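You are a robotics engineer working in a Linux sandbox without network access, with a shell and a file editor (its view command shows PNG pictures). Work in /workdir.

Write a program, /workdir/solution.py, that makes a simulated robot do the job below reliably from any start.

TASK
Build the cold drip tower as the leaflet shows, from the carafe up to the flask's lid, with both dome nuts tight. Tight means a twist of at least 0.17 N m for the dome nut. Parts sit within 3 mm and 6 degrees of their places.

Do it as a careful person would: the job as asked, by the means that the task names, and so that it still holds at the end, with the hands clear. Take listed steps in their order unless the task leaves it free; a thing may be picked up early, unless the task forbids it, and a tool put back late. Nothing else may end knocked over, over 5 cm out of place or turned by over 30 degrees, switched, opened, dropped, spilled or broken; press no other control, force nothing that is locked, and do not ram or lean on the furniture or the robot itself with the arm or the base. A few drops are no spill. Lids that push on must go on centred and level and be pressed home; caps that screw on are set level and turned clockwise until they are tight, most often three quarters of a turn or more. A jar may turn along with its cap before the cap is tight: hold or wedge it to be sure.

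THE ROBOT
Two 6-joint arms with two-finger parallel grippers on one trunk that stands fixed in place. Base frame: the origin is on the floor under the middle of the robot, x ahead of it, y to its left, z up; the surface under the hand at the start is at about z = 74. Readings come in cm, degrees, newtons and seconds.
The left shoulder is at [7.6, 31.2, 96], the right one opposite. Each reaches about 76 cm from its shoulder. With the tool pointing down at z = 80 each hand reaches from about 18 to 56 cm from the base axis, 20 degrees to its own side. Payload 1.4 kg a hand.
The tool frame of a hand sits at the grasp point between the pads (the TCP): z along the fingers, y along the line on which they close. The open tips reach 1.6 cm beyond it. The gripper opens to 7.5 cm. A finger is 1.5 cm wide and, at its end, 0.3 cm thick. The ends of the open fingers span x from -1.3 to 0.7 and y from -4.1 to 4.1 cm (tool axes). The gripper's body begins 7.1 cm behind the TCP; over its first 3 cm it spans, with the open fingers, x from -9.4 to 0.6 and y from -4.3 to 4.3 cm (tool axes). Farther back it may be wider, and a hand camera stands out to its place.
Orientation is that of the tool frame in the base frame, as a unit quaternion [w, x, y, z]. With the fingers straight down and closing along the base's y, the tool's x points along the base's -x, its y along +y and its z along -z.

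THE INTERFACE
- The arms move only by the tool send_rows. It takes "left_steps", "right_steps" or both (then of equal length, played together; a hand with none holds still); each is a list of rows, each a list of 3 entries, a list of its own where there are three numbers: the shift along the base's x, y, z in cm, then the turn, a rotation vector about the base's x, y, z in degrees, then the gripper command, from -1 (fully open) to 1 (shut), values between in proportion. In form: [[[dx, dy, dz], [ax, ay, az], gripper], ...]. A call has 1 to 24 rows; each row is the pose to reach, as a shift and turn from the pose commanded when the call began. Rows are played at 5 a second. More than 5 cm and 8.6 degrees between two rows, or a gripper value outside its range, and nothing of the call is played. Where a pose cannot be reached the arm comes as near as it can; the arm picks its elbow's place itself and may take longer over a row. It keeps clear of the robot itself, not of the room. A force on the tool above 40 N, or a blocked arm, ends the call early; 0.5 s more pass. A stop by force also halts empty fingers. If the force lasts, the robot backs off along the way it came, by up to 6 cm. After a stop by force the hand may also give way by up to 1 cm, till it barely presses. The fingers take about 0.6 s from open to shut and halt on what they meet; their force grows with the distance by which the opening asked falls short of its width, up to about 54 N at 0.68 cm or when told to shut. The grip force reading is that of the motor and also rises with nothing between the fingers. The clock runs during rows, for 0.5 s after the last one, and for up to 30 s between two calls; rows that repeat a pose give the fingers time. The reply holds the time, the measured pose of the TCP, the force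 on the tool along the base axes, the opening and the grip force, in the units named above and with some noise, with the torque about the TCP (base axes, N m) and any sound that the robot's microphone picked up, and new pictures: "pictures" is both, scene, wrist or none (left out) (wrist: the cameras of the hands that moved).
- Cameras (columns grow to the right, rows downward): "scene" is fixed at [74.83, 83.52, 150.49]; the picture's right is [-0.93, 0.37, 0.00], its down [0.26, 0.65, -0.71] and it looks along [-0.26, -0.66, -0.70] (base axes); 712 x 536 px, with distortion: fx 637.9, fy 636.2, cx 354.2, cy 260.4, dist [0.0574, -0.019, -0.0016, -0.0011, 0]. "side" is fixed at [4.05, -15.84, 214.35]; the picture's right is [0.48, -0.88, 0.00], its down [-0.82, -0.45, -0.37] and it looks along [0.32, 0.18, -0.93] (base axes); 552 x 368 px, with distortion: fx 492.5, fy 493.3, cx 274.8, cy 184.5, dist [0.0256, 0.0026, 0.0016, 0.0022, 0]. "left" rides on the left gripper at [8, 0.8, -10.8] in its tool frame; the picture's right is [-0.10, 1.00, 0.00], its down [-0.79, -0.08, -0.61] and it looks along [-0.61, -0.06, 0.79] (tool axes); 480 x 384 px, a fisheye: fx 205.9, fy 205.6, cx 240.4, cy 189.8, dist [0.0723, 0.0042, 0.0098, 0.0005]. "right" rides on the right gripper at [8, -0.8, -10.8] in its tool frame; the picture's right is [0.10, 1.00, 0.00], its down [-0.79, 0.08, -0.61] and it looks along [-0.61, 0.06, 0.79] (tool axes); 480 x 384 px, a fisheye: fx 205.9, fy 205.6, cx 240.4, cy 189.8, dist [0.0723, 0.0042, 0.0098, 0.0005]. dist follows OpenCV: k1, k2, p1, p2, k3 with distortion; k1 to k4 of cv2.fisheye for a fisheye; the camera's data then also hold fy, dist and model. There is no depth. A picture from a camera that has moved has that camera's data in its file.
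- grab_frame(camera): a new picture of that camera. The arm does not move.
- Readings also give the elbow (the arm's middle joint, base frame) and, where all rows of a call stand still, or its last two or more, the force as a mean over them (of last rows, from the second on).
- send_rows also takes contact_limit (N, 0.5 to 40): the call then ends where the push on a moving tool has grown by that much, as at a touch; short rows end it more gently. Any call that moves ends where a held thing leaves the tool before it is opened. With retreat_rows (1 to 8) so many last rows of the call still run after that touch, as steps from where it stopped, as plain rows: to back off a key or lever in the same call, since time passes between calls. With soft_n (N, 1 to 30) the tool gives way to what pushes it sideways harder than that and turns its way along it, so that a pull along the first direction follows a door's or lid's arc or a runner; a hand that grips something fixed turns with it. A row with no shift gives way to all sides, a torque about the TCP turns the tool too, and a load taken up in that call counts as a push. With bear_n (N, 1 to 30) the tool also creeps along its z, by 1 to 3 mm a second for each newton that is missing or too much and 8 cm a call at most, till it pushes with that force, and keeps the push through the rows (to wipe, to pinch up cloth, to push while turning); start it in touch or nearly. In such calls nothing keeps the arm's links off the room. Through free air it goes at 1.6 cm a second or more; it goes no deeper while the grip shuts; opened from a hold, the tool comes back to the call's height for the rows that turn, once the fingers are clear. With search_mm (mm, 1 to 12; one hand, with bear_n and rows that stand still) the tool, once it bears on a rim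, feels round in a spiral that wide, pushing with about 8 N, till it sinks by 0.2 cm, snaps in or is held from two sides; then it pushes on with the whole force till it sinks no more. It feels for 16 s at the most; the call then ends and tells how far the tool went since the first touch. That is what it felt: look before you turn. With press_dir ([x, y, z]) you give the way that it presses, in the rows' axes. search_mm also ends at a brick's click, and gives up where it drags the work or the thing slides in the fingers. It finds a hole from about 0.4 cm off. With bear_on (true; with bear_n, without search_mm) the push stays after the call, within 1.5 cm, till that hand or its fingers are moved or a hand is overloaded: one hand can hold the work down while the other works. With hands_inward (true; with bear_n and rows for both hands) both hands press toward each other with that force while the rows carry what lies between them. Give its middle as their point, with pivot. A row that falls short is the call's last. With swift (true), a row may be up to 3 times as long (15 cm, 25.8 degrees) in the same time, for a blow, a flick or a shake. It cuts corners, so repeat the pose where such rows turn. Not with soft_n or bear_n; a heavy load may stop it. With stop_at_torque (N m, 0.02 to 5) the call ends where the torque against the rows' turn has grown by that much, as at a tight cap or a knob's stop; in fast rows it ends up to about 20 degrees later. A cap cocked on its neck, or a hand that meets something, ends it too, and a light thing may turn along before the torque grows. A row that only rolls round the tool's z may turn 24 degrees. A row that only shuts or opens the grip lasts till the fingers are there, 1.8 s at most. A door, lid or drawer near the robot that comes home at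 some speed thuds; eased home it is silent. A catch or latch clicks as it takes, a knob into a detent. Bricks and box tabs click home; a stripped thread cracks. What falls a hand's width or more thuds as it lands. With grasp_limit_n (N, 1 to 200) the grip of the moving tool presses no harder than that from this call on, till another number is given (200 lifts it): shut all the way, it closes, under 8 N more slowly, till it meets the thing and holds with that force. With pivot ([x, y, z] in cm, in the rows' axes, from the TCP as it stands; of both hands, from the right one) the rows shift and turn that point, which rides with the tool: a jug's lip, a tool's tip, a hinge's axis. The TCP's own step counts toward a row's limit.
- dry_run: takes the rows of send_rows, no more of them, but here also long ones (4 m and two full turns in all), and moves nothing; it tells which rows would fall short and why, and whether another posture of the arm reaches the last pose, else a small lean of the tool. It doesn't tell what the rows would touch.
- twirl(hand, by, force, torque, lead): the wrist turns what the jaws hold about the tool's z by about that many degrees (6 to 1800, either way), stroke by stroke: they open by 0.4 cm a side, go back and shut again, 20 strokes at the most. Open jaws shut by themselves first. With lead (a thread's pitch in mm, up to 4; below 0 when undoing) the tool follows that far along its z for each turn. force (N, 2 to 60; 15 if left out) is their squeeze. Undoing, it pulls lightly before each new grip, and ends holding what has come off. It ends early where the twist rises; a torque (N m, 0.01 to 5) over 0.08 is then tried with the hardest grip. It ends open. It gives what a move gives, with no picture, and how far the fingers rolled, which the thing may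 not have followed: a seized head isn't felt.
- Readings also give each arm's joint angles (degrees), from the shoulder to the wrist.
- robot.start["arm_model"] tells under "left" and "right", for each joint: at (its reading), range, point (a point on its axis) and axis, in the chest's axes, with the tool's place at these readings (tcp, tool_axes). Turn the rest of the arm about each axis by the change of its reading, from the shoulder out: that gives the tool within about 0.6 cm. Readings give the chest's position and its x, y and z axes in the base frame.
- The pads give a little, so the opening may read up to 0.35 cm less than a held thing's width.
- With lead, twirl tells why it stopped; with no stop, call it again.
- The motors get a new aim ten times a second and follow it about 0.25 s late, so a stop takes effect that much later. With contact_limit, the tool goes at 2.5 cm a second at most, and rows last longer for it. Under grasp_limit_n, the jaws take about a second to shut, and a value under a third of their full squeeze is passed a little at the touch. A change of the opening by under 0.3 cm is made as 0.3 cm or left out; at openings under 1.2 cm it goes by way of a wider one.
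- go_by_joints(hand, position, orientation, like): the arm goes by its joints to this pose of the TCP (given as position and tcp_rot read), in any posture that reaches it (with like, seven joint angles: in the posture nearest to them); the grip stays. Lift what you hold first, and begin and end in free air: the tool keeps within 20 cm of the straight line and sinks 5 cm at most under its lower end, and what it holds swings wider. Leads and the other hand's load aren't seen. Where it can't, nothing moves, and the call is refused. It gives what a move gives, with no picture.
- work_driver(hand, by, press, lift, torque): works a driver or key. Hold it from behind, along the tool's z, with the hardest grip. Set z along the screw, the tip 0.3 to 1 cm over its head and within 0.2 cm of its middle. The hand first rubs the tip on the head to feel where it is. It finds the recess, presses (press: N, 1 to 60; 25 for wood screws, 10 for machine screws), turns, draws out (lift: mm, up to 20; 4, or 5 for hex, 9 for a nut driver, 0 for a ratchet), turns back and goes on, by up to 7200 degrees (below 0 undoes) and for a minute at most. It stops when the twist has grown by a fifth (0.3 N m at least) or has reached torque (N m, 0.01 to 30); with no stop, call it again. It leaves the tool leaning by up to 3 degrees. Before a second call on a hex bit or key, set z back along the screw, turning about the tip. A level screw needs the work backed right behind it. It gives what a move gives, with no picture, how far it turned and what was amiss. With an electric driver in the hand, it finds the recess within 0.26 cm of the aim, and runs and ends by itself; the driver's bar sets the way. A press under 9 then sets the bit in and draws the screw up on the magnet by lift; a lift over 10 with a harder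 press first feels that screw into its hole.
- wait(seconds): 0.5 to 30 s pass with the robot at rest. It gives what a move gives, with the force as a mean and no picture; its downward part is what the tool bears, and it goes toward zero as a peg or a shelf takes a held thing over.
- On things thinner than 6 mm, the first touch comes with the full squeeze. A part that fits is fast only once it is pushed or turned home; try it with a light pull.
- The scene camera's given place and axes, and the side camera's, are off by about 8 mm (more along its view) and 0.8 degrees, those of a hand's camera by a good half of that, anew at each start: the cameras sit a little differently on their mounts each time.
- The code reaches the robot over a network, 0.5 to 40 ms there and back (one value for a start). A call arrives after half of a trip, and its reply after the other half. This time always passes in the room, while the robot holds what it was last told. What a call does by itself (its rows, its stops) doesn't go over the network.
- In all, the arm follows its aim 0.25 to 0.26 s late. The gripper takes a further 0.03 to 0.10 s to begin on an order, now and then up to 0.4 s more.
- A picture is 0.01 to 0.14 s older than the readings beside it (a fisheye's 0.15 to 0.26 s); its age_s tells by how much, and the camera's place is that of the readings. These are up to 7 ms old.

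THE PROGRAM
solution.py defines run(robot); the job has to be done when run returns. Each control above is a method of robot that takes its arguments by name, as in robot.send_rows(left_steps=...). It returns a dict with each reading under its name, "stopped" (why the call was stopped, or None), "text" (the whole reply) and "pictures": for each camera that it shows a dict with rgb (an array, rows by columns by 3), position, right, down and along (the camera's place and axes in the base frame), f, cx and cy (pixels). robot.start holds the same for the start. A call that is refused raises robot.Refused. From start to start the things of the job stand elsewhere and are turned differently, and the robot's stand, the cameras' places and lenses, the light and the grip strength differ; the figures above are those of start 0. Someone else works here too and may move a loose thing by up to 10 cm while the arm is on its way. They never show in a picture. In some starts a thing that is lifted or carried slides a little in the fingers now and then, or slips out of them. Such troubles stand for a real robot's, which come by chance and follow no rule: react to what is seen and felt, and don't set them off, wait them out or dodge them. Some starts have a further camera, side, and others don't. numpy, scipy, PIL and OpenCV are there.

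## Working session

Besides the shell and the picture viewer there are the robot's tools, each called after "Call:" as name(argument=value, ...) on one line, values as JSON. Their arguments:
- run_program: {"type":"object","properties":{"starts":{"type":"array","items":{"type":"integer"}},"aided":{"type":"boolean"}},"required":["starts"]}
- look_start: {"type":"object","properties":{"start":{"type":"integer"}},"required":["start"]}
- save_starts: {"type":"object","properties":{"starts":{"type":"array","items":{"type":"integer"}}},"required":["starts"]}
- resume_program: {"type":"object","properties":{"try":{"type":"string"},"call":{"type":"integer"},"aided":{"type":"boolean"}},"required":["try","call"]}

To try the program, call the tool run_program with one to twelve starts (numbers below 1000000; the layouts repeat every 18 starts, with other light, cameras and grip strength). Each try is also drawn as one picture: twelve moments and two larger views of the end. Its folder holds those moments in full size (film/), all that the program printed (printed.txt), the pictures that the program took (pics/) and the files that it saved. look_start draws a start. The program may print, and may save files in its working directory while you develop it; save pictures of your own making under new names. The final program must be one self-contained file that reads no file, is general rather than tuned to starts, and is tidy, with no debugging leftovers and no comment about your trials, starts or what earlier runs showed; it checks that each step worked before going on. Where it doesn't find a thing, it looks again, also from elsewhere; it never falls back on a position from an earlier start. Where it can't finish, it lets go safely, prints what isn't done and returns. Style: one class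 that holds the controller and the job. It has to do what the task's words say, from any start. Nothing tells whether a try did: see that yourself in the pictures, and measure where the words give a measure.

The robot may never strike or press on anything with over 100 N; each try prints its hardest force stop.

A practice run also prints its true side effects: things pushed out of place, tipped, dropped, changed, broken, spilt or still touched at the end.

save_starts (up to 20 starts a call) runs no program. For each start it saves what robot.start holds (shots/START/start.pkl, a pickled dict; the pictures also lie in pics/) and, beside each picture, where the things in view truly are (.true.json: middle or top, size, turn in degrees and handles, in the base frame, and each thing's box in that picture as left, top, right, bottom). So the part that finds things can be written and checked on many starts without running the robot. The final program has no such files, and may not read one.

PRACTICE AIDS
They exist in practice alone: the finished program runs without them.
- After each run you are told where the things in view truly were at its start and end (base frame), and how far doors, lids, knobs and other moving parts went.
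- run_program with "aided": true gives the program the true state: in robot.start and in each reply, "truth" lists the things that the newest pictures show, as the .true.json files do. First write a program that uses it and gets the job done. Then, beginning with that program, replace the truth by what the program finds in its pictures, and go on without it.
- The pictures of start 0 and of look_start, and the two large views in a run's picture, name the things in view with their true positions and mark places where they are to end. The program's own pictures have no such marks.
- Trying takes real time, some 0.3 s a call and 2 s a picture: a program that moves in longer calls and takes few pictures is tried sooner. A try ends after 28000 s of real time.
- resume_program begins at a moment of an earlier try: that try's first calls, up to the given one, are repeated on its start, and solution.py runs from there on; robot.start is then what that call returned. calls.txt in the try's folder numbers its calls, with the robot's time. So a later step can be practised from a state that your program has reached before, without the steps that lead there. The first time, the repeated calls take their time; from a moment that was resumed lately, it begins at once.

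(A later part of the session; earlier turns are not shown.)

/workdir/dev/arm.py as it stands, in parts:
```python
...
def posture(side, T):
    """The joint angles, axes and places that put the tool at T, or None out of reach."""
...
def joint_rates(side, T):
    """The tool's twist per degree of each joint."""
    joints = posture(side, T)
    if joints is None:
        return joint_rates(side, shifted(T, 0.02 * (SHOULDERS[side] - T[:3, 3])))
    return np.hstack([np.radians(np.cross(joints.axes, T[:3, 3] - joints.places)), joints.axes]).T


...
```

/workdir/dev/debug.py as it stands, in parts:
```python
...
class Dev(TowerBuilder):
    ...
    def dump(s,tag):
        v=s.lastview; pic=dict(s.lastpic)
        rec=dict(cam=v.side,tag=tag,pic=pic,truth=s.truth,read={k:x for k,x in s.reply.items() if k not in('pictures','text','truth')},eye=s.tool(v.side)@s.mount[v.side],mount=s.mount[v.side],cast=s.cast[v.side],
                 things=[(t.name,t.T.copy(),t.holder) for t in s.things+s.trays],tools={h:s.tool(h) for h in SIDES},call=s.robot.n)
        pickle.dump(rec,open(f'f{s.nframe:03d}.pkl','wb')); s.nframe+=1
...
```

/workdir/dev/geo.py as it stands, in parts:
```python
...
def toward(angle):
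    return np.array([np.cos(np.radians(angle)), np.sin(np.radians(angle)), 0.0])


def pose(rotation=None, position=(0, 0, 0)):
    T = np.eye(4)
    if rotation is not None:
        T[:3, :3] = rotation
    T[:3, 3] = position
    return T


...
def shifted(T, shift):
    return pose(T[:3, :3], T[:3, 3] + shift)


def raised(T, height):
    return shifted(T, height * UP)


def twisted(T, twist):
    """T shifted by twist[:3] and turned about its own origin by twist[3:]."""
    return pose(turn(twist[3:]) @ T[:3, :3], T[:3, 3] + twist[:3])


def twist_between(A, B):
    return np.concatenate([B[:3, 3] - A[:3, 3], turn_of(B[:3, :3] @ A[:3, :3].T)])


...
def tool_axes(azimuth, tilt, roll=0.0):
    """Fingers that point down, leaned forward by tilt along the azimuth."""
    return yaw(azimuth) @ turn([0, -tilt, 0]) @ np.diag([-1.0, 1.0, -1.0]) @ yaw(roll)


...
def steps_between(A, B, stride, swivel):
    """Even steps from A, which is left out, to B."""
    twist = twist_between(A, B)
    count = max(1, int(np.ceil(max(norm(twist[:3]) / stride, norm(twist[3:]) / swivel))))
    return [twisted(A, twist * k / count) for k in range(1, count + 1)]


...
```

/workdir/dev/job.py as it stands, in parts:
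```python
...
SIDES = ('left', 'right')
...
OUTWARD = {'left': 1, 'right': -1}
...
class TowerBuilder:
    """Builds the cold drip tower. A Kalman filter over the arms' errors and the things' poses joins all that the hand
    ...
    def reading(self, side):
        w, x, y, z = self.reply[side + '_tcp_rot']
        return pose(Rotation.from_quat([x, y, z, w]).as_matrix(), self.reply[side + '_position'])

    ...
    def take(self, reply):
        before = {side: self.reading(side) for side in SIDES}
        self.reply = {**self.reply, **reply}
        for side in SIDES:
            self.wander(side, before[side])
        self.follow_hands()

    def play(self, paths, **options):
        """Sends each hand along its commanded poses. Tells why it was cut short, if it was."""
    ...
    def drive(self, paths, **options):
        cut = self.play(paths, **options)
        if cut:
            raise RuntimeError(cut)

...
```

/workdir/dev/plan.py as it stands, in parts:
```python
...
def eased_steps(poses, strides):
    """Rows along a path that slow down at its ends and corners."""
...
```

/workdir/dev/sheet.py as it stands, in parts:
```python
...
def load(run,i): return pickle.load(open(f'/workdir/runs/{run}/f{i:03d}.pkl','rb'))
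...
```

View /workdir/v/s.png

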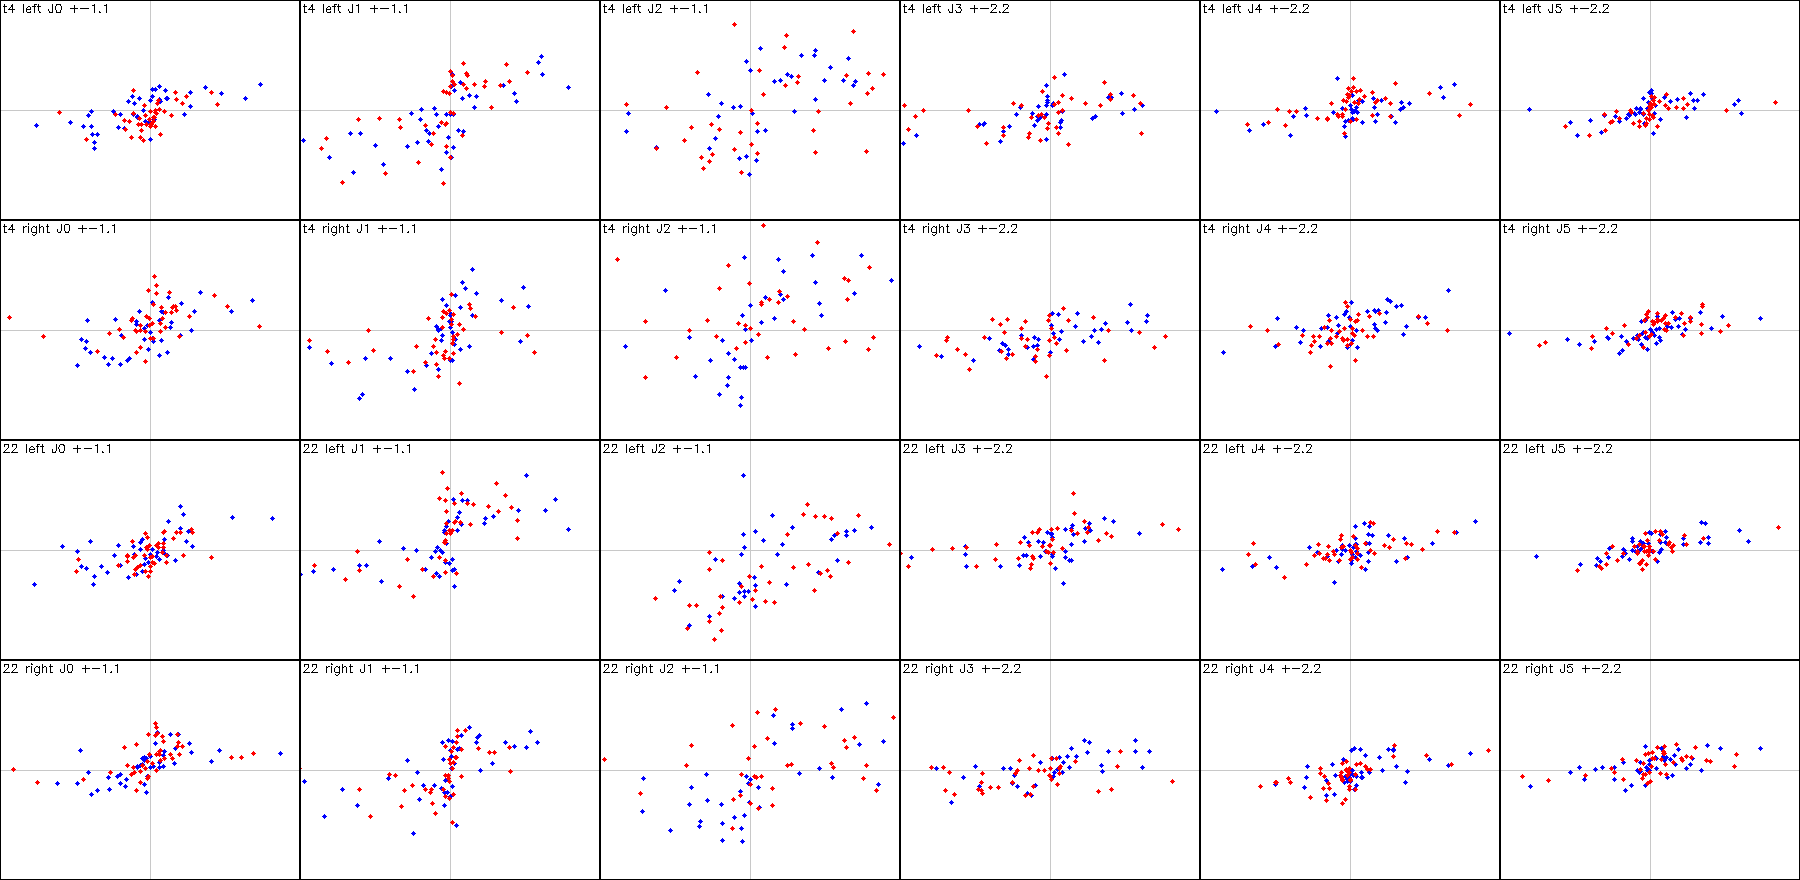

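```bash
cd /workdir/dev; cat > fr2.py <<'EOF'
from job import *
import pickle,sys
np.set_printoptions(precision=2,suppress=True,linewidth=200)
L=pickle.load(open(f'../runs/013_start4/log.pkl','rb'))
s='left'
for k in range(1,30):
    a,b=L[k-1][s],L[k][s]
    print(k,'dcmd',twist_between(a[0],b[0]),'dread',twist_between(a[1],b[1]),'lag',twist_between(b[1],b[0])[:3], 'dJ',(np.array(b[2])-a[2])[[0,1,3,4,5,6]],'dJik',posture(s,b[1]).angles-posture(s,a[1]).angles)
EOF
python3 fr2.py
```

```text
1 dcmd [-0.23 -0.23 -0.18  0.01  0.06  0.07] dread [-0.15 -0.11 -0.33 -0.16  0.42  0.17] lag [-0.18  0.04  0.05] dJ [ 0.2 -0.2  0.7 -0.2  0.   0.3] dJik [-0.21 -0.11  0.65 -0.15  0.11 -0.43]
2 dcmd [-0.11 -0.11  0.09 -0.2  -0.14 -0.31] dread [-0.18 -0.06  0.09 -0.02 -0.25 -0.  ] lag [-0.11 -0.01  0.05] dJ [ 0.1 -0.5  0.3  0.1  0.1  0.1] dJik [-0.19 -0.53  0.38 -0.1   0.15 -0.12]
3 dcmd [-0.15  0.31  0.41  0.38  0.03 -0.28] dread [-0.28  0.24  0.13  0.    0.26 -0.25] lag [0.02 0.06 0.32] dJ [-0.5 -0.4 -0.1  0.7 -0.5 -0.5] dJik [ 0.5  -0.37 -0.14  0.77 -0.56  0.51]
4 dcmd [ 0.47 -0.72  0.2   0.38  0.47 -1.  ] dread [ 0.45 -0.6   0.6   0.38 -0.08 -0.96] lag [ 0.04 -0.06 -0.08] dJ [ 1.   1.5 -2.6  1.1  0.3 -0.2] dJik [-0.99  1.48 -2.64  1.15  0.3   0.25]
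5 dcmd [ 0.81  0.77  0.33 -1.69 -0.13  0.65] dread [ 0.77  0.79  0.35 -1.43 -0.23  0.42] lag [ 0.08 -0.08 -0.1 ] dJ [-2.4  1.2 -1.7  0.1 -2.3 -0.5] dJik [ 2.43  1.16 -1.55 -0.04 -2.4   0.46]
6 dcmd [ 0.82  0.01 -0.7   0.1  -0.95 -0.98] dread [ 0.78 -0.12 -0.55 -0.13 -0.81 -0.77] lag [ 0.12  0.05 -0.26] dJ [-0.2  0.7  1.3 -2.7 -0.8 -0.7] dJik [ 0.21  0.67  1.17 -2.62 -0.71  0.67]
7 dcmd [-0.42 -0.15 -0.02  0.48  0.12  0.15] dread [-0.18 -0.05 -0.4   0.53  0.62  0.07] lag [-0.12 -0.05  0.12] dJ [ 0.4 -0.1  0.6  0.1  0.7  0.1] dJik [-0.39  0.02  0.52  0.14  0.64 -0.01]
8 dcmd [-0.54 -0.19  0.14 -0.44  0.18  0.01] dread [-0.44 -0.24  0.3  -0.18 -0.14 -0.2 ] lag [-0.21 -0.   -0.04] dJ [ 0.5 -0.8  0.1  0.5  0.1  0.4] dJik [-0.45 -0.84  0.13  0.53  0.07 -0.29]
9 dcmd [ 0.02  0.23  0.15  0.6   0.05 -0.25] dread [-0.08  0.17  0.1   0.42 -0.3  -0.18] lag [-0.11  0.06  0.01] dJ [-0.3 -0.3  0.1  0.   0.  -0.7] dJik [ 0.13 -0.36  0.19 -0.05  0.1   0.55]
10 dcmd [-0.13 -0.03  0.04  0.2   0.14  0.41] dread [-0.21  0.02 -0.05  0.19  0.65  0.3 ] lag [-0.03  0.01  0.1 ] dJ [ 0.2  0.  -0.2  0.8  0.4  0.3] dJik [-0.16  0.1  -0.35  0.91  0.39 -0.26]
11 dcmd [ 0.04 -0.23 -1.56  0.07 -0.63  0.95] dread [ 0.03 -0.23 -1.46 -0.   -0.62  0.77] lag [-0.02  0.01  0.  ] dJ [ 0.8 -1.   4.5 -4.1  1.2  1. ] dJik [-0.73 -1.12  4.71 -4.23  1.13 -1.  ]
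12 dcmd [-0.15 -0.23 -0.46  0.29  0.05 -0.26] dread [-0.14 -0.25 -0.52  0.42  0.11 -0.07] lag [-0.03  0.03  0.06] dJ [ 0.7 -0.3  1.4 -0.9  0.7  0.1] dJik [-0.73 -0.26  1.32 -0.88  0.74 -0.18]
13 dcmd [ 0.44  0.09  1.06  0.34  0.58 -0.15] dread [ 0.3   0.05  1.14  0.06 -0.01  0.15] lag [ 0.11  0.06 -0.01] dJ [-0.1  1.1 -3.7  2.6  0.   0. ] dJik [ 0.12  1.1  -3.58  2.49  0.06  0.02]
14 dcmd [-0.3  -0.18  0.5  -0.38  1.02  0.27] dread [-0.13 -0.01  0.45  0.13  0.97 -0.11] lag [-0.06 -0.1   0.03] dJ [ 0.   0.7 -2.   2.2  0.   0. ] dJik [-0.01  0.81 -2.3   2.47 -0.09  0.05]
15 dcmd [-0.77 -0.21 -0.37  0.51 -0.78 -0.52] dread [-0.81 -0.22 -0.48  0.34 -0.03 -0.23] lag [-0.02 -0.09  0.14] dJ [ 0.9 -1.8  2.5 -0.7  0.7  0.3] dJik [-0.83 -1.83  2.68 -0.82  0.66 -0.19]
16 dcmd [ 0.75  0.21  1.81 -0.65  0.35 -0.08] dread [ 0.68  0.11  2.03 -0.6  -0.46  0.14] lag [ 0.05  0.   -0.08] dJ [-0.7  2.2 -6.4  3.8 -0.8 -0.2] dJik [ 0.69  2.05 -6.23  3.62 -0.75  0.03]
17 dcmd [-0.45  0.43 -0.75  1.12  0.58 -0.03] dread [-0.27  0.42 -0.81  1.    1.15 -0.38] lag [-0.12  0.01 -0.02] dJ [-0.5 -0.2  1.4  0.   0.  -1.1] dJik [ 0.44 -0.05  1.23  0.13  0.01  1.14]
18 dcmd [-0.25 -0.37 -0.48 -1.11 -0.66  0.48] dread [-0.28 -0.22 -0.57 -0.67 -0.3   0.36] lag [-0.09 -0.14  0.08] dJ [ 0.3 -1.1  2.6 -1.8  0.1  1. ] dJik [-0.31 -1.21  2.62 -1.83  0.02 -0.91]
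19 dcmd [-0.11 -0.54  0.08  0.07  0.65 -0.72] dread [-0.16 -0.46  0.2  -0.37  0.14 -0.28] lag [-0.04 -0.22 -0.04] dJ [ 0.7 -0.1 -0.5  0.5 -0.1  0.4] dJik [-0.69  0.01 -0.52  0.57  0.   -0.57]
20 dcmd [-0.15 -0.33 -0.35  0.08  0.26 -0.31] dread [-0.17 -0.41 -0.33  0.02  0.21 -0.62] lag [-0.02 -0.14 -0.06] dJ [ 0.7 -0.1  0.8 -0.4  0.1  0.2] dJik [-0.69 -0.19  0.82 -0.42  0.03 -0.06]
21 dcmd [ 0.04  0.29  0.   -0.03 -0.53  0.4 ] dread [ 0.04  0.16 -0.04  0.27 -0.34  0.5 ] lag [-0.02 -0.01 -0.02] dJ [ 0.  -0.3  0.4 -0.4  0.5  0.1] dJik [ 0.01 -0.26  0.47 -0.5   0.57 -0.13]
22 dcmd [-0.4  -0.1   0.55 -0.81 -1.32  0.61] dread [-0.32 -0.01  0.5  -0.64 -1.18  0.4 ] lag [-0.1  -0.1   0.03] dJ [ 0.  -1.6  1.  -0.8  0.   0.5] dJik [-0.05 -1.51  0.8  -0.58  0.03 -0.61]
23 dcmd [ 0.45  0.37  0.03 -0.86  0.16 -0.03] dread [ 0.23  0.24  0.01 -1.08  0.09 -0.08] lag [0.12 0.03 0.05] dJ [-1.1  0.3 -0.2 -0.2 -1.5 -0.1] dJik [ 1.19  0.3  -0.2  -0.2  -1.66  0.13]
24 dcmd [-0.46  0.67 -0.01 -0.12 -0.17 -0.7 ] dread [-0.19  0.62  0.03 -0.16 -0.4  -0.3 ] lag [-0.15  0.07  0.  ] dJ [-1.4 -0.8  0.8 -0.2 -1.4 -1.1] dJik [ 1.38 -0.93  0.93 -0.37 -1.26  1.11]
25 dcmd [ 0.24 -0.05 -0.13  0.48  0.12 -0.02] dread [ 0.05  0.    0.    0.2  -0.12  0.09] lag [ 0.04  0.03 -0.13] dJ [ 0.1  0.   0.  -0.1  0.4  0. ] dJik [-0.13  0.02  0.03 -0.14  0.31 -0.  ]
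26 dcmd [ 0.01 -0.09 -0.08  0.57  0.09  0.14] dread [ 0.02 -0.05 -0.11  0.49  0.21  0.07] lag [ 0.03 -0.01 -0.1 ] dJ [0.3 0.2 0.  0.1 0.5 0. ] dJik [-0.37  0.25 -0.12  0.16  0.63  0.02]
27 dcmd [ 0.11 -0.05  0.09  0.25 -0.01  0.16] dread [ 0.14 -0.06  0.05 -0.06  0.   -0.15] lag [ 0.   -0.   -0.07] dJ [ 0.1  0.3 -0.5  0.   0.   0. ] dJik [ 0.    0.34 -0.39  0.05 -0.15  0.06]
28 dcmd [-0.37  0.09 -0.6  -0.38  0.64  0.37] dread [-0.29  0.04 -0.64  0.3   0.75  0.34] lag [-0.07  0.05 -0.02] dJ [ 0.2 -0.2  1.3 -0.2  0.5  0.3] dJik [-0.22 -0.29  1.29 -0.22  0.52 -0.27]
29 dcmd [ 0.23  0.1  -0.09  0.11 -0.23  0.01] dread [ 0.05  0.14 -0.02  0.02  0.    0.25] lag [ 0.1   0.01 -0.1 ] dJ [-0.2  0.   0.   0.  -0.1 -0.1] dJik [ 0.22  0.05  0.01 -0.05  0.04 -0.01]
```

```bash
cd /workdir; cat > solution.py <<'EOF'
import os
os.environ['OMP_NUM_THREADS']=os.environ['OPENBLAS_NUM_THREADS']='1'
import sys,pickle; sys.path.insert(0,'/workdir/dev')
from job import *
np.set_printoptions(precision=2,suppress=True,linewidth=200)
def run(robot):
    b=TowerBuilder(robot); f=open('log.txt','w')
    b.drive({side: eased_steps([T, pose(tool_axes(0, 25), [*T[:2, 3], 108])], 4.0) for side, T in b.command.items()})
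    home={s:pose(tool_axes(0,45),[48,24*k,108]) for s,k in OUTWARD.items()}
    b.drive({s:eased_steps([b.command[s],T],4.0)+[T] for s,T in home.items()})
    def go(tag,side,d,n,g=-1,**o):
        t=b.reply['time']
        r=robot.send_rows(**{side+'_steps':[[(np.array(d)*(k+1)/n).tolist(),[0,0,0],g] for k in range(n)]},**o); b.take(r)
        print(tag,d,n,'dt %.1f'%(r['time']-t),r[side+'_position'],r[side+'_contact_force'],r[side+'_torque'],r['stopped'],[(k,v) for k,v in r.items() if 'reach' in k or 'row' in k],file=f)
        return r
    r=go('far','left',[30,0,0],15); print(r['text'],file=f)
    go('zero','left',[0,0,0],2); go('back','left',[-5,0,0],3); go('back','left',[-10,0,0],5)
    b.command['left']=b.reading('left'); b.drive({'left':eased_steps([b.command['left'],home['left']],4.0)})
    r=go('other arm','left',[0,-44,0],22); print(r['text'],file=f)
    go('zero','left',[0,0,0],2); go('back','left',[0,5,0],3); go('back','left',[0,20,0],8)
    b.command['left']=b.reading('left'); b.drive({'left':eased_steps([b.command['left'],pose(tool_axes(0,45),[56,19,108]),pose(tool_axes(0,45),[58,17,77])],4.0)})
    go('shut','left',[0,0,0],3,1)
    for i in range(9): go('down','left',[0,0,-.7],2,1); 
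    r=go('zero','left',[0,0,0],2,1); print(r['text'],file=f)
    r=go('open','left',[0,0,0],1,.8); print(r['text'],file=f)
    for i in range(9): go('up','left',[0,0,.7],2,.8)
    r=go('bear','left',[0,0,0],10,.8,bear_n=10,press_dir=[0,0,-1]); print(r['text'],file=f)
    go('zero','left',[0,0,0],2,.8)
    for i in range(4): go('up','left',[0,0,.7],2,.8)
    r=go('contact','left',[0,0,-5],15,.8,contact_limit=3); print(r['text'],file=f)
    go('zero','left',[0,0,0],2,.8)
    for i in range(4): go('up','left',[0,0,.7],2,.8)
EOF
```

```text
(no output)
```

Call:
run_program(starts=[4], aided=true)

```text
start 4: the program ran to its end; ended at 54 s after 45 calls; force stops 1, the hardest at 40 N; side effects: none; picture: runs/014_start4/film.png
truly, at the start (base frame, cm): drip tower base middle [43.0, 4.6, 87.8], turned 84.0 degrees; small carafe middle [46.5, 45.6, 78.7], turned -89.0 degrees; drip collar middle [37.0, 45.5, 75.5], turned -89.0 degrees; tower shelf middle [54.3, -20.3, 75.9], turned 100.0 degrees; tower shelf middle [41.3, -23.1, 76.2], turned -89.0 degrees; spacer tube middle [33.9, -13.3, 79.6], turned -89.0 degrees; spacer tube middle [34.3, -33.3, 79.6], turned -89.0 degrees; grounds beaker middle [46.7, 37.1, 78.0], turned -89.0 degrees; stem filter middle [37.2, 37.0, 76.7], turned -89.0 degrees; spreader dish middle [37.3, 28.5, 75.2], turned -89.0 degrees; drip valve middle [32.6, -23.3, 76.4], turned -89.0 degrees; flask seal middle [27.6, 41.3, 75.5], turned -89.0 degrees; water flask middle [46.8, 28.6, 79.1], turned -89.0 degrees; flask lid middle [27.7, 32.3, 75.9], turned -89.0 degrees; dome nut middle [28.2, -15.9, 75.6], turned 91.0 degrees; dome nut middle [28.6, -30.9, 75.6], turned 91.0 degrees
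truly, at the end (base frame, cm): drip tower base middle [43.0, 4.6, 87.8], turned 84.0 degrees; small carafe middle [46.5, 45.6, 78.7], turned -89.0 degrees; drip collar middle [37.0, 45.5, 75.5], turned -89.0 degrees; tower shelf middle [54.3, -20.3, 75.9], turned 100.0 degrees; tower shelf middle [41.3, -23.1, 76.2], turned -89.0 degrees; spacer tube middle [33.9, -13.3, 79.6], turned -89.0 degrees; spacer tube middle [34.3, -33.3, 79.6], turned -89.0 degrees; grounds beaker middle [46.7, 37.1, 78.0], turned -89.0 degrees; stem filter middle [37.2, 37.0, 76.7], turned -89.0 degrees; spreader dish middle [37.3, 28.5, 75.2], turned -89.0 degrees; drip valve middle [32.6, -23.3, 76.4], turned -89.0 degrees; flask seal middle [27.6, 41.3, 75.5], turned -89.0 degrees; water flask middle [46.8, 28.6, 79.1], turned -89.0 degrees; flask lid middle [27.7, 32.3, 75.9], turned -89.0 degrees; dome nut middle [28.2, -15.9, 75.6], turned 91.0 degrees; dome nut middle [28.6, -30.9, 75.6], turned 91.0 degrees
```

```bash
cd /workdir; cut -c1-260 runs/014_start4/log.txt | grep -v -e '^right_' -e '^chest' -e elbow -e 'joint angles' -e tcp_rot -e gripper_force -e finger_gap
```

```text
far [30, 0, 0] 15 dt 2.1 [61.98, 24.0, 108.73] [-3.7, -0.1, -1.4] [0.0, -0.05, 0.04] None [('left hand out of reach, approached as far as the arm can', "row 8 (row 8: the arm can't take that pose from this posture; short by 2.0 cm and 0.0 degrees)")]
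time: 6.0
left_position: [61.98, 24.0, 108.73]
left_contact_force: [-3.7, -0.1, -1.4]
left_torque: [0.0, -0.05, 0.04]
left hand out of reach, approached as far as the arm can: row 8 (row 8: the arm can't take that pose from this posture; short by 2.0 cm and 0.0 degrees)
left joints allow a turn about the tool's z of: [120.0, -110.0]
zero [0, 0, 0] 2 dt 1.4 [61.84, 23.96, 110.61] [-8.9, 0.5, -4.2] [0.0, -0.05, 0.02] stopped in row 2 (left hand): the arm was blocked; the commanded pose is now the measured one [('stopped in row 2 (left hand)', 'the arm was blocked; the commanded pose is now 
back [-5, 0, 0] 3 dt 1.1 [56.98, 24.27, 108.54] [6.1, -0.4, 4.0] [0.01, 0.07, -0.07] None []
back [-10, 0, 0] 5 dt 1.5 [46.78, 24.0, 108.8] [2.2, -0.3, 2.5] [0.01, 0.03, -0.05] None []
other arm [0, -44, 0] 22 dt 3.4 [48.45, -1.94, 109.35] [-2.3, 2.4, -1.6] [-0.07, -0.04, -0.04] None [('left hand out of reach, approached as far as the arm can', "row 14 (row 14: the arm can't take that pose from this posture; short by 2.0 cm and 0.0 degrees)"
time: 14.1
left_position: [48.45, -1.94, 109.35]
left_contact_force: [-2.3, 2.4, -1.6]
left_torque: [-0.07, -0.04, -0.04]
left hand out of reach, approached as far as the arm can: row 14 (row 14: the arm can't take that pose from this posture; short by 2.0 cm and 0.0 degrees)
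left joints allow a turn about the tool's z of: [0.0, -10.0]
stops so far: 1
zero [0, 0, 0] 2 dt 0.9 [48.37, -1.98, 108.21] [-1.0, 0.6, -0.8] [-0.04, 0.0, -0.01] None []
back [0, 5, 0] 3 dt 1.1 [48.37, 2.91, 108.0] [3.4, -4.1, 4.5] [0.04, 0.06, 0.03] None []
back [0, 20, 0] 8 dt 2.1 [48.07, 22.84, 108.52] [4.8, -1.6, 3.6] [-0.01, 0.03, 0.04] None []
shut [0, 0, 0] 3 dt 1.5 [58.71, 17.15, 77.58] [0.5, -0.2, 1.6] [0.0, 0.07, -0.01] None []
down [0, 0, -0.7] 2 dt 1.0 [58.67, 17.1, 77.48] [-3.8, 0.6, 5.6] [0.04, 0.21, -0.01] None []
down [0, 0, -0.7] 2 dt 0.9 [58.68, 17.12, 77.4] [-5.5, 0.6, 8.5] [0.04, 0.18, -0.05] None []
down [0, 0, -0.7] 2 dt 0.9 [58.67, 17.12, 77.33] [-6.7, 0.9, 10.9] [0.03, 0.22, -0.04] None []
down [0, 0, -0.7] 2 dt 0.9 [58.68, 17.2, 77.21] [-11.9, 2.7, 15.3] [0.03, 0.25, -0.03] None []
down [0, 0, -0.7] 2 dt 0.9 [58.67, 17.24, 77.13] [-13.8, 2.3, 18.8] [0.02, 0.29, -0.02] None []
down [0, 0, -0.7] 2 dt 0.9 [58.68, 17.21, 77.01] [-16.0, 2.0, 22.2] [0.04, 0.41, 0.02] None []
down [0, 0, -0.7] 2 dt 1.0 [58.68, 17.22, 76.95] [-19.3, 3.6, 25.0] [0.06, 0.45, 0.03] None []
down [0, 0, -0.7] 2 dt 0.9 [58.69, 17.2, 76.84] [-22.7, 4.9, 29.2] [0.09, 0.55, 0.02] None []
down [0, 0, -0.7] 2 dt 0.8 [58.73, 17.24, 77.53] [0.4, -1.4, 1.7] [0.05, 0.04, 0.03] stopped in row 2 (left hand): the force on the tool passed its limit at 40 N (the readings are from after the stop); the commanded pose is now the measured one [('stopped in r
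zero [0, 0, 0] 2 dt 0.9 [59.0, 17.04, 77.72] [-0.3, -0.8, 2.3] [0.04, 0.08, 0.03] None []
time: 32.5
left_position: [59.0, 17.04, 77.72]
left_contact_force: [-0.3, -0.8, 2.3]
left_mean force: [0.28, -0.63, 1.65]
left_torque: [0.04, 0.08, 0.03]
left joints allow a turn about the tool's z of: [130.0, -110.0]
stops so far: 2, the hardest at 40 N
open [0, 0, 0] 1 dt 0.9 [58.95, 17.07, 77.59] [-1.5, 0.7, 2.4] [0.02, 0.07, -0.01] None []
time: 33.4
left_position: [58.95, 17.07, 77.59]
left_contact_force: [-1.5, 0.7, 2.4]
left_mean force: [-0.5, -0.41, 2.69]
left_torque: [0.02, 0.07, -0.01]
left joints allow a turn about the tool's z of: [130.0, -110.0]
stops so far: 2, the hardest at 40 N
up [0, 0, 0.7] 2 dt 0.9 [58.96, 17.04, 77.67] [1.0, -0.7, -0.7] [0.01, -0.01, 0.0] None []
up [0, 0, 0.7] 2 dt 0.9 [58.78, 17.16, 77.71] [0.8, -1.2, -1.8] [0.04, -0.06, 0.02] None []
up [0, 0, 0.7] 2 dt 1.0 [58.74, 17.12, 78.55] [4.2, -1.3, -2.3] [0.05, 0.03, 0.0] None []
up [0, 0, 0.7] 2 dt 0.9 [58.63, 17.2, 79.2] [1.0, 0.3, -1.0] [0.02, -0.06, 0.02] None []
up [0, 0, 0.7] 2 dt 0.9 [58.59, 17.25, 79.8] [1.1, 0.8, -1.5] [0.0, 0.01, -0.02] None []
up [0, 0, 0.7] 2 dt 0.9 [58.53, 17.33, 80.53] [0.8, -1.0, -1.6] [0.02, -0.08, 0.0] None []
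up [0, 0, 0.7] 2 dt 0.9 [58.59, 17.26, 81.25] [-0.5, 0.3, -1.5] [0.01, -0.04, 0.02] None []
up [0, 0, 0.7] 2 dt 0.9 [58.62, 17.21, 81.84] [0.2, 0.0, -1.8] [-0.02, -0.03, -0.02] None []
up [0, 0, 0.7] 2 dt 1.0 [58.59, 17.23, 82.55] [0.5, -0.2, -1.0] [0.03, -0.02, 0.02] None []
bear [0, 0, 0] 10 dt 2.5 [58.82, 17.15, 79.32] [-0.1, -0.6, 0.3] [0.05, 0.03, 0.01] None []
time: 44.2
left_position: [58.82, 17.15, 79.32]
left_contact_force: [-0.1, -0.6, 0.3]
left_mean force: [-0.69, 0.18, 2.04]
left_torque: [0.05, 0.03, 0.01]
left joints allow a turn about the tool's z of: [130.0, -110.0]
stops so far: 2, the hardest at 40 N
zero [0, 0, 0] 2 dt 0.9 [58.82, 17.15, 79.32] [-0.2, 0.3, 0.4] [0.01, -0.05, -0.01] None []
up [0, 0, 0.7] 2 dt 0.9 [58.62, 17.2, 79.28] [0.8, 0.0, -0.8] [-0.01, -0.03, -0.02] None []
up [0, 0, 0.7] 2 dt 0.9 [58.58, 17.25, 79.8] [-0.3, 0.2, -0.8] [0.01, -0.05, -0.03] None []
up [0, 0, 0.7] 2 dt 0.9 [58.57, 17.26, 80.41] [-1.5, 0.3, -2.0] [0.03, -0.03, 0.02] None []
up [0, 0, 0.7] 2 dt 1.0 [58.6, 17.22, 81.23] [1.7, -1.3, -1.8] [0.02, -0.01, 0.02] None []
contact [0, 0, -5] 15 dt 1.1 [58.67, 17.22, 81.2] [-1.3, -0.8, 0.4] [0.0, -0.03, -0.02] stopped in row 3 (left hand): the force on the tool changed by as much as was asked; the commanded pose now lies on the row's line, as far along as the tool got [('stopped 
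time: 49.9
left_position: [58.67, 17.22, 81.2]
left_contact_force: [-1.3, -0.8, 0.4]
left_torque: [0.0, -0.03, -0.02]
left joints allow a turn about the tool's z of: [130.0, -110.0]
stops so far: 2, the hardest at 40 N
stopped in row 3 (left hand): the force on the tool changed by as much as was asked; the commanded pose now lies on the row's line, as far along as the tool got
zero [0, 0, 0] 2 dt 0.9 [58.9, 17.19, 81.33] [0.3, -0.4, 0.6] [-0.01, -0.01, 0.01] None []
up [0, 0, 0.7] 2 dt 0.9 [58.62, 17.2, 81.44] [-2.5, 0.4, -0.9] [-0.01, -0.02, 0.02] None []
up [0, 0, 0.7] 2 dt 0.9 [58.52, 17.23, 82.02] [0.2, 0.2, -2.1] [-0.02, -0.06, 0.02] None []
up [0, 0, 0.7] 2 dt 0.9 [58.58, 17.31, 82.85] [2.3, -0.5, -3.6] [0.0, -0.03, 0.02] None []
up [0, 0, 0.7] 2 dt 1.0 [58.59, 17.24, 83.46] [0.2, 0.0, -1.6] [0.0, -0.02, -0.01] None []
```

```bash
cd /workdir/dev
cat > fr3.py <<'EOF'
from job import *
import pickle,sys
np.set_printoptions(precision=3,suppress=True,linewidth=200)
for run in ('013_start4','013_start22'):
    L=pickle.load(open(f'../runs/{run}/log.pkl','rb'))
    for s in SIDES:
        tau=[];lag=[]
        for l in L:
            c,r,_,F,M=l[s]
            Jm=joint_rates(s,r).copy(); Jm[:3]*=0.01/np.radians(1)   # m/rad
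            tau.append(Jm.T@np.r_[F,M]); lag.append(posture(s,c).angles-posture(s,r).angles)
        tau,lag=np.array(tau),np.array(lag)
        out=[]
        for j in range(6):
            a=np.polyfit(lag[:,j],tau[:,j],1); out.append('%.2f(r%.2f)'%(-a[0],np.corrcoef(lag[:,j],tau[:,j])[0,1]))
        print(run,s,'Nm/deg',out)
EOF
python3 fr3.py
```

```text
013_start4 left Nm/deg ['0.15(r-0.09)', '-0.49(r0.44)', '1.03(r-0.59)', '-0.65(r0.46)', '0.08(r-0.19)', '0.05(r-0.26)']
013_start4 right Nm/deg ['0.49(r-0.43)', '-0.34(r0.28)', '0.55(r-0.39)', '-0.40(r0.33)', '-0.14(r0.43)', '0.08(r-0.44)']
013_start22 left Nm/deg ['0.17(r-0.13)', '-0.36(r0.32)', '0.98(r-0.59)', '-0.59(r0.46)', '-0.03(r0.08)', '0.03(r-0.17)']
013_start22 right Nm/deg ['0.42(r-0.28)', '-0.34(r0.27)', '0.87(r-0.48)', '-0.51(r0.36)', '-0.08(r0.22)', '0.05(r-0.31)']
```

```bash
cd /workdir; cat > solution.py <<'EOF'
import os
os.environ['OMP_NUM_THREADS']=os.environ['OPENBLAS_NUM_THREADS']='1'
import sys,pickle; sys.path.insert(0,'/workdir/dev')
from job import *
def run(robot):
    b=TowerBuilder(robot); rng=np.random.default_rng(0); log=[]
    b.drive({side: eased_steps([T, pose(tool_axes(0, 25), [*T[:2, 3], 108])], 4.0) for side, T in b.command.items()})
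    b.fingers={s:1. for s in SIDES}
    for s,x,y,az,tilt in (('left',58,17,0,45),('left',57,18,-35,35),('right',60,-3,25,50)):
        home=pose(tool_axes(az,tilt),[x,y,77])
        up=pose(tool_axes(az,45),[x-4,y,108])
        b.drive({s:eased_steps([b.command[s],up,raised(home,12),raised(home,1.5)],4.0)})
        for i in range(20):
            tw=np.r_[rng.uniform(-1,1,2)*1.0,-rng.uniform(1,4),rng.uniform(-1,1,3)*2.5]
            tw[:2]+=toward(az)[:2]*tw[2]*.3
            rows=steps_between(b.command[s],twisted(home,tw),.7,2)
            b.play({s:rows+rows[-1:]*2})
            log.append((s,b.command[s].copy(),b.reading(s),b.reply[s+'_joint angles'],b.reply.get(s+'_mean force'),b.reply[s+'_contact_force'],b.reply[s+'_torque']))
        b.drive({s:eased_steps([b.command[s],raised(home,12),up,shifted(up,[-10,10*OUTWARD[s],0])],4.0)})
    pickle.dump(log,open('log.pkl','wb'))
EOF
```

```text
(no output)
```

Call:
run_program(starts=[4], aided=true)

```text
start 4: the program crashed; ended at 88 s after 46 calls; force stops 0; side effects: none; picture: runs/015_start4/film.png
truly, at the start (base frame, cm): drip tower base middle [43.0, 4.6, 87.8], turned 84.0 degrees; small carafe middle [46.5, 45.6, 78.7], turned -89.0 degrees; drip collar middle [37.0, 45.5, 75.5], turned -89.0 degrees; tower shelf middle [54.3, -20.3, 75.9], turned 100.0 degrees; tower shelf middle [41.3, -23.1, 76.2], turned -89.0 degrees; spacer tube middle [33.9, -13.3, 79.6], turned -89.0 degrees; spacer tube middle [34.3, -33.3, 79.6], turned -89.0 degrees; grounds beaker middle [46.7, 37.1, 78.0], turned -89.0 degrees; stem filter middle [37.2, 37.0, 76.7], turned -89.0 degrees; spreader dish middle [37.3, 28.5, 75.2], turned -89.0 degrees; drip valve middle [32.6, -23.3, 76.4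], turned -89.0 degrees; flask seal middle [27.6, 41.3, 75.5], turned -89.0 degrees; water flask middle [46.8, 28.6, 79.1], turned -89.0 degrees; flask lid middle [27.7, 32.3, 75.9], turned -89.0 degrees; dome nut middle [28.2, -15.9, 75.6], turned 91.0 degrees; dome nut middle [28.6, -30.9, 75.6], turned 91.0 degrees
truly, at the end (base frame, cm): drip tower base middle [43.0, 4.6, 87.8], turned 84.0 degrees; small carafe middle [46.8, 45.2, 78.7], turned -89.0 degrees; drip collar middle [37.3, 45.1, 75.5], turned -89.0 degrees; tower shelf middle [54.3, -20.3, 75.9], turned 100.0 degrees; tower shelf middle [41.3, -23.1, 76.2], turned -89.0 degrees; spacer tube middle [33.9, -13.3, 79.6], turned -89.0 degrees; spacer tube middle [34.3, -33.3, 79.6], turned -89.0 degrees; grounds beaker middle [46.9, 36.7, 78.0], turned -89.0 degrees; stem filter middle [37.4, 36.6, 76.7], turned -89.0 degrees; spreader dish middle [37.5, 28.1, 75.2], turned -89.0 degrees; drip valve middle [32.6, -23.3, 76.4], turned -89.0 degrees; flask seal middle [27.8, 41.0, 75.5], turned -89.0 degrees; water flask middle [47.0, 28.2, 79.2], turned -92.0 degrees; flask lid middle [28.0, 32.0, 75.9], turned -89.0 degrees; dome nut middle [28.2, -15.9, 75.6], turned 91.0 degrees; dome nut middle [28.6, -30.9, 75.6], turned 91.0 degrees
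Traceback (most recent call last):
  File "solution.py", line 12, in run
    b.drive({s:eased_steps([b.command[s],up,raised(home,12),raised(home,1.5)],4.0)})
    ~~~~~~~^^^^^^^^^^^^^^^^^^^^^^^^^^^^^^^^^^^^^^^^^^^^^^^^^^^^^^^^^^^^^^^^^^^^^^^^^
  File "/workdir/dev/job.py", line 292, in drive
    raise RuntimeError(cut)
RuntimeError: right hand out of reach, approached as far as the arm can
```

```bash
cd /workdir/dev; cat > fr4.py <<'EOF'
from job import *
import pickle,sys
np.set_printoptions(precision=2,suppress=True,linewidth=200)
L=pickle.load(open(f'../runs/015_start4/log.pkl','rb'))
for sl in (slice(0,20),slice(20,40),slice(40,60)):
    tau=[];lag=[]
    for s,c,r,q,Fm,F,M in L[sl]:
        Jm=joint_rates(s,r).copy(); Jm[:3]*=0.01/np.radians(1)
        tau.append(Jm.T@np.r_[Fm,M]); lag.append(posture(s,c).angles-posture(s,r).angles)
    tau,lag=np.array(tau),np.array(lag)
    for k in range(0,20,5): print(twist_between(L[sl][k][2],L[sl][k][1]),np.array(L[sl][k][4]),np.array(L[sl][k][6]),lag[k],tau[k])
    print(s,'Nm/deg',['%.2f(r%.2f)'%(-np.polyfit(lag[:,j],tau[:,j],1)[0],np.corrcoef(lag[:,j],tau[:,j])[0,1]) for j in range(6)])
    print(' through 0',-(tau*lag).sum(0)/(lag*lag).sum(0))
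EOF
python3 fr4.py
```

```text
Traceback (most recent call last):
  File "/workdir/dev/fr4.py", line 4, in <module>
    L=pickle.load(open(f'../runs/015_start4/log.pkl','rb'))
                  ~~~~^^^^^^^^^^^^^^^^^^^^^^^^^^^^^^^^^^^^
FileNotFoundError: [Errno 2] No such file or directory: '../runs/015_start4/log.pkl'
```

```bash
cd /workdir; python3 - <<'EOF'
s=open('solution.py').read()
s=s.replace("(('left',58,17,0,45),('left',57,18,-35,35),('right',60,-3,25,50))","(('left',58,16,-5,45),('right',58,-3,25,50))")
s=s.replace("up=pose(tool_axes(az,45),[x-4,y,108])","up=pose(tool_axes(az,50),[x-8,y+6*OUTWARD[s],102])")
s=s.replace("        b.drive({s:eased_steps([b.command[s],raised(home,12),up,","        pickle.dump(log,open('log.pkl','wb'))\n        b.drive({s:eased_steps([b.command[s],raised(home,12),up,")
open('solution.py','w').write(s)
EOF
sed -i 's/015_start4/016_start4/; s/,slice(40,60))/)/' dev/fr4.py
```

```text
(no output)
```

Call:
run_program(starts=[4], aided=true)

```text
start 4: the program ran to its end; ended at 85 s after 45 calls; force stops 0; side effects: none; picture: runs/016_start4/film.png
truly, at the start (base frame, cm): drip tower base middle [43.0, 4.6, 87.8], turned 84.0 degrees; small carafe middle [46.5, 45.6, 78.7], turned -89.0 degrees; drip collar middle [37.0, 45.5, 75.5], turned -89.0 degrees; tower shelf middle [54.3, -20.3, 75.9], turned 100.0 degrees; tower shelf middle [41.3, -23.1, 76.2], turned -89.0 degrees; spacer tube middle [33.9, -13.3, 79.6], turned -89.0 degrees; spacer tube middle [34.3, -33.3, 79.6], turned -89.0 degrees; grounds beaker middle [46.7, 37.1, 78.0], turned -89.0 degrees; stem filter middle [37.2, 37.0, 76.7], turned -89.0 degrees; spreader dish middle [37.3, 28.5, 75.2], turned -89.0 degrees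; drip valve middle [32.6, -23.3, 76.4], turned -89.0 degrees; flask seal middle [27.6, 41.3, 75.5], turned -89.0 degrees; water flask middle [46.8, 28.6, 79.1], turned -89.0 degrees; flask lid middle [27.7, 32.3, 75.9], turned -89.0 degrees; dome nut middle [28.2, -15.9, 75.6], turned 91.0 degrees; dome nut middle [28.6, -30.9, 75.6], turned 91.0 degrees
truly, at the end (base frame, cm): drip tower base middle [43.0, 4.6, 87.8], turned 84.0 degrees; small carafe middle [46.5, 45.6, 78.7], turned -89.0 degrees; drip collar middle [37.0, 45.5, 75.5], turned -89.0 degrees; tower shelf middle [54.3, -20.3, 75.9], turned 100.0 degrees; tower shelf middle [41.3, -23.1, 76.2], turned -89.0 degrees; spacer tube middle [33.9, -13.3, 79.6], turned -89.0 degrees; spacer tube middle [34.3, -33.3, 79.6], turned -89.0 degrees; grounds beaker middle [46.7, 37.1, 78.0], turned -89.0 degrees; stem filter middle [37.2, 37.0, 76.7], turned -89.0 degrees; spreader dish middle [37.3, 28.5, 75.2], turned -89.0 degrees; drip valve middle [32.6, -23.3, 76.4], turned -89.0 degrees; flask seal middle [27.6, 41.3, 75.5], turned -89.0 degrees; water flask middle [46.8, 28.6, 79.1], turned -89.0 degrees; flask lid middle [27.7, 32.3, 75.9], turned -89.0 degrees; dome nut middle [28.3, -15.9, 75.6], turned 91.0 degrees; dome nut middle [28.6, -30.9, 75.6], turned 91.0 degrees
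```

```bash
cd /workdir/dev; python3 fr4.py
```

```text
[-0.02 -0.24 -1.49 -1.02  0.33  0.15] [-7.86  2.47  8.19] [ 0.03  0.14 -0.05] [ 0.03  2.2  -0.1  -1.97 -0.7  -0.83] [ 0.12 -2.57  0.5   0.74  0.16  0.13]
[ 0.01 -0.09 -1.8  -0.81  0.6  -0.66] [-7.66  1.09  9.29] [0.02 0.11 0.02] [ 0.33  2.67 -0.3  -2.05 -1.38  0.05] [-0.49 -3.28 -0.11  0.38  0.08  0.03]
[-0.45 -0.04 -1.75  0.07  1.45 -0.09] [-6.14  1.93  4.67] [ 0.01  0.07 -0.04] [-0.08  2.2  -0.17 -0.59 -0.28 -0.28] [ 0.07 -1.16  0.91  0.66  0.14  0.1 ]
[-0.34  0.51 -1.45  0.41  1.16  0.22] [-5.41  1.08  4.58] [ 0.    0.04 -0.01] [ 0.43  1.61  0.21 -0.64 -0.1   0.2 ] [-0.17 -1.35  0.52  0.57  0.06  0.05]
left Nm/deg ['1.07(r-0.86)', '1.46(r-0.84)', '1.60(r-0.88)', '0.20(r-0.54)', '0.09(r-0.44)', '0.11(r-0.66)']
 through 0 [1.31 1.39 1.67 0.15 0.13 0.16]
[-0.73 -0.24 -2.24 -0.19  0.72 -0.41] [ 0.32 -1.24 10.26] [-0.74  1.68  0.1 ] [ 0.2   2.43  1.19 -2.86 -0.37  0.51] [-0.62 -3.84 -1.58  0.22 -0.09 -0.12]
[ 0.06 -0.06  0.38 -0.17 -0.42  0.03] [ 1.71  1.25 -0.67] [-0.03  0.12 -0.03] [-0.   -0.56  0.27 -0.01 -0.19 -0.28] [ 0.15  0.06 -0.41 -0.16  0.05  0.06]
[ 0.18  0.    0.3   0.01 -0.23 -0.24] [ 1.19  0.91 -1.44] [ 0.02 -0.01 -0.03] [-0.02 -0.18 -0.33  0.31 -0.23  0.07] [ 0.13  0.49 -0.04 -0.08  0.04  0.04]
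[-0.32 -0.11 -0.16 -0.03  0.82  0.15] [ 3.34  1.46 -1.31] [ 0.01 -0.05 -0.02] [-0.08 -0.25  0.37  0.62  0.4   0.15] [-0.16 -0.04 -0.89 -0.48 -0.05  0.  ]
right Nm/deg ['1.32(r-0.92)', '1.31(r-0.85)', '1.19(r-0.89)', '0.13(r-0.46)', '0.09(r-0.45)', '0.15(r-0.91)']
 through 0 [1.3  1.35 1.24 0.13 0.09 0.15]
```

```bash
cd /workdir; for r in runs/013_* runs/009_*; do echo $r $(stat -c '%y' $r/solution.py | cut -c12-19) $(stat -c '%y' $r/calls.txt | cut -c12-19) $(tail -1 $r/calls.txt); done; nproc; free -g | head -2; df -h /workdir | tail -1; sed -n 140,170p runs/012_start4/log.txt | cut -c1-220
```

```text
runs/013_start22 14:36:24 00:00:00 93 104.5 s send_rows
runs/013_start4 14:36:24 00:00:00 93 104.7 s send_rows
runs/009_start18 14:01:29 00:00:00 9 2.8 s grab_frame
runs/009_start19 14:01:31 00:00:00 9 7.7 s grab_frame
runs/009_start20 14:01:45 00:00:00 9 7.2 s grab_frame
runs/009_start21 14:01:30 00:00:00 9 7.1 s grab_frame
runs/009_start22 14:01:44 00:00:00 9 4.3 s grab_frame
runs/009_start23 14:01:42 00:00:00 9 7.8 s grab_frame
runs/009_start24 14:01:44 00:00:00 9 8.5 s grab_frame
runs/009_start25 14:01:55 00:00:00 9 7.0 s grab_frame
runs/009_start26 14:01:30 00:00:00 9 7.8 s grab_frame
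2
               total        used        free      shared  buff/cache   available
Mem:               3           0           3           0           0           3
/dev/vda        252G  1.9G   80G   3% /
[195 207s]   f77 look l lid:0.90/88 flas:0.91/95 seal:0.87/125 dish:0.84/154 filt:0.91/96 err[ 0.2  -0.5   0.09] lean 0.9/1
[195 207s]  gap 1.3 grip moved [0.2  0.   0.06 0.41 0.45 0.18]
[195 207s] seat filter
[199 216s]   f78 look l shel:0.80/158 base:0.82/213 cara:1.00/16 flas:0.94/34 beak:0.91/72 filt:0.87/96 err[ 0.28 -0.55  0.11] lean 0.7/0
[200 216s]   f79 look r shel:0.71/98 base:0.91/99 cara:- flas:0.78/30 beak:0.87/48 filt:0.88/45 err[ 0.34 -0.6   0.03] lean 0.5/0
[200 216s]    miss [ 2.01 -0.3  -5.81  0.46 -0.3   0.  ] true [-2.    0.3   7.25] F [-3.0, 1.0, 1.2] lag [ 1.96 -0.72  2.48] gap 1.3
[202 217s]   f80 look l shel:0.82/164 base:0.81/212 cara:1.00/18 flas:0.93/25 beak:0.92/71 filt:0.75/123 err[ 0.38 -0.64 -0.04] lean 1.2/0
[203 217s]   f81 look r shel:0.77/94 base:0.90/97 cara:- flas:0.85/29 beak:0.86/46 filt:0.79/46 err[ 0.33 -0.63  0.  ] lean 1.2/0
[203 217s]    miss [ 1.79 -0.24 -5.79  1.04  0.59 -0.  ] true [-1.9   0.3   7.25] F [0.3, -3.0, 8.8] lag [ 1.88 -0.34  1.07] gap 1.3
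[204 217s]   f82 look l shel:0.86/161 base:0.82/212 cara:1.00/18 flas:0.93/25 beak:0.92/73 filt:0.72/125 err[ 0.32 -0.62 -0.01] lean 0.9/0
[205 217s]   f83 look r shel:0.79/93 base:0.87/97 cara:- flas:0.81/29 beak:0.89/46 filt:0.80/46 err[ 0.31 -0.62  0.  ] lean 0.8/0
[205 217s]    miss [ 1.83 -0.26 -5.79  0.73  0.38 -0.  ] true [-1.9   0.3   7.25] F [0.3, -3.0, 8.8] lag [ 1.88 -0.34  1.07] gap 1.3
[206 217s]   f84 look l shel:0.84/161 base:0.78/211 cara:1.00/18 flas:0.93/25 beak:0.91/72 filt:0.72/125 err[ 0.3  -0.62 -0.  ] lean 0.6/0
[207 217s]   f85 look r shel:0.78/93 base:0.92/97 cara:- flas:0.87/28 beak:0.86/46 filt:0.81/45 err[ 0.29 -0.62 -0.  ] lean 0.6/0
[207 217s]    miss [ 1.84 -0.27 -5.8   0.57  0.25 -0.  ] true [-1.9   0.3   7.25] F [0.3, -3.0, 8.8] lag [ 1.88 -0.34  1.07] gap 1.3
[208 217s]   f86 look l shel:0.83/161 base:0.80/211 cara:1.00/18 flas:0.93/24 beak:0.93/73 filt:0.71/125 err[ 0.29 -0.62 -0.  ] lean 0.5/0
[209 217s]   f87 look r shel:0.76/92 base:0.89/97 cara:- flas:0.83/28 beak:0.88/46 filt:0.86/45 err[ 0.29 -0.62 -0.  ] lean 0.5/0
[209 217s]    miss [ 1.85 -0.28 -5.8   0.46  0.13 -0.  ] true [-1.9   0.3   7.25] F [0.3, -3.0, 8.8] lag [ 1.88 -0.34  1.07] gap 1.3
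[211 220s]   f88 look l shel:0.47/187 base:0.82/218 cara:1.00/19 coll:0.83/18 beak:0.63/158 filt:0.33/103 err[ 1.45 -1.06 -0.62] lean 1.6/44
[212 220s]   f89 look r shel:0.59/83 base:0.96/86 cara:- flas:- beak:0.58/57 filt:0.27/35 err[ 1.44 -1.06 -0.61] lean 1.6/44
Traceback (most recent call last):
  File "/workdir/dev/debug.py", line 72, in run
    try: (action or Dev.build)(b)
         ~~~~~~~~~~~~~~~~~~~~~^^^
  File "/workdir/dev/job.py", line 585, in build
    self.add_part(*part)
    ~~~~~~~~~~~~~^^^^^^^
  File "/workdir/dev/debug.py", line 59, in add_part
    def add_part(s,*a): s.save(); super().add_part(*a)
                                  ~~~~~~~~~~~~~~~~^^^^
  File "/workdir/dev/job.py", line 530, in add_part
```

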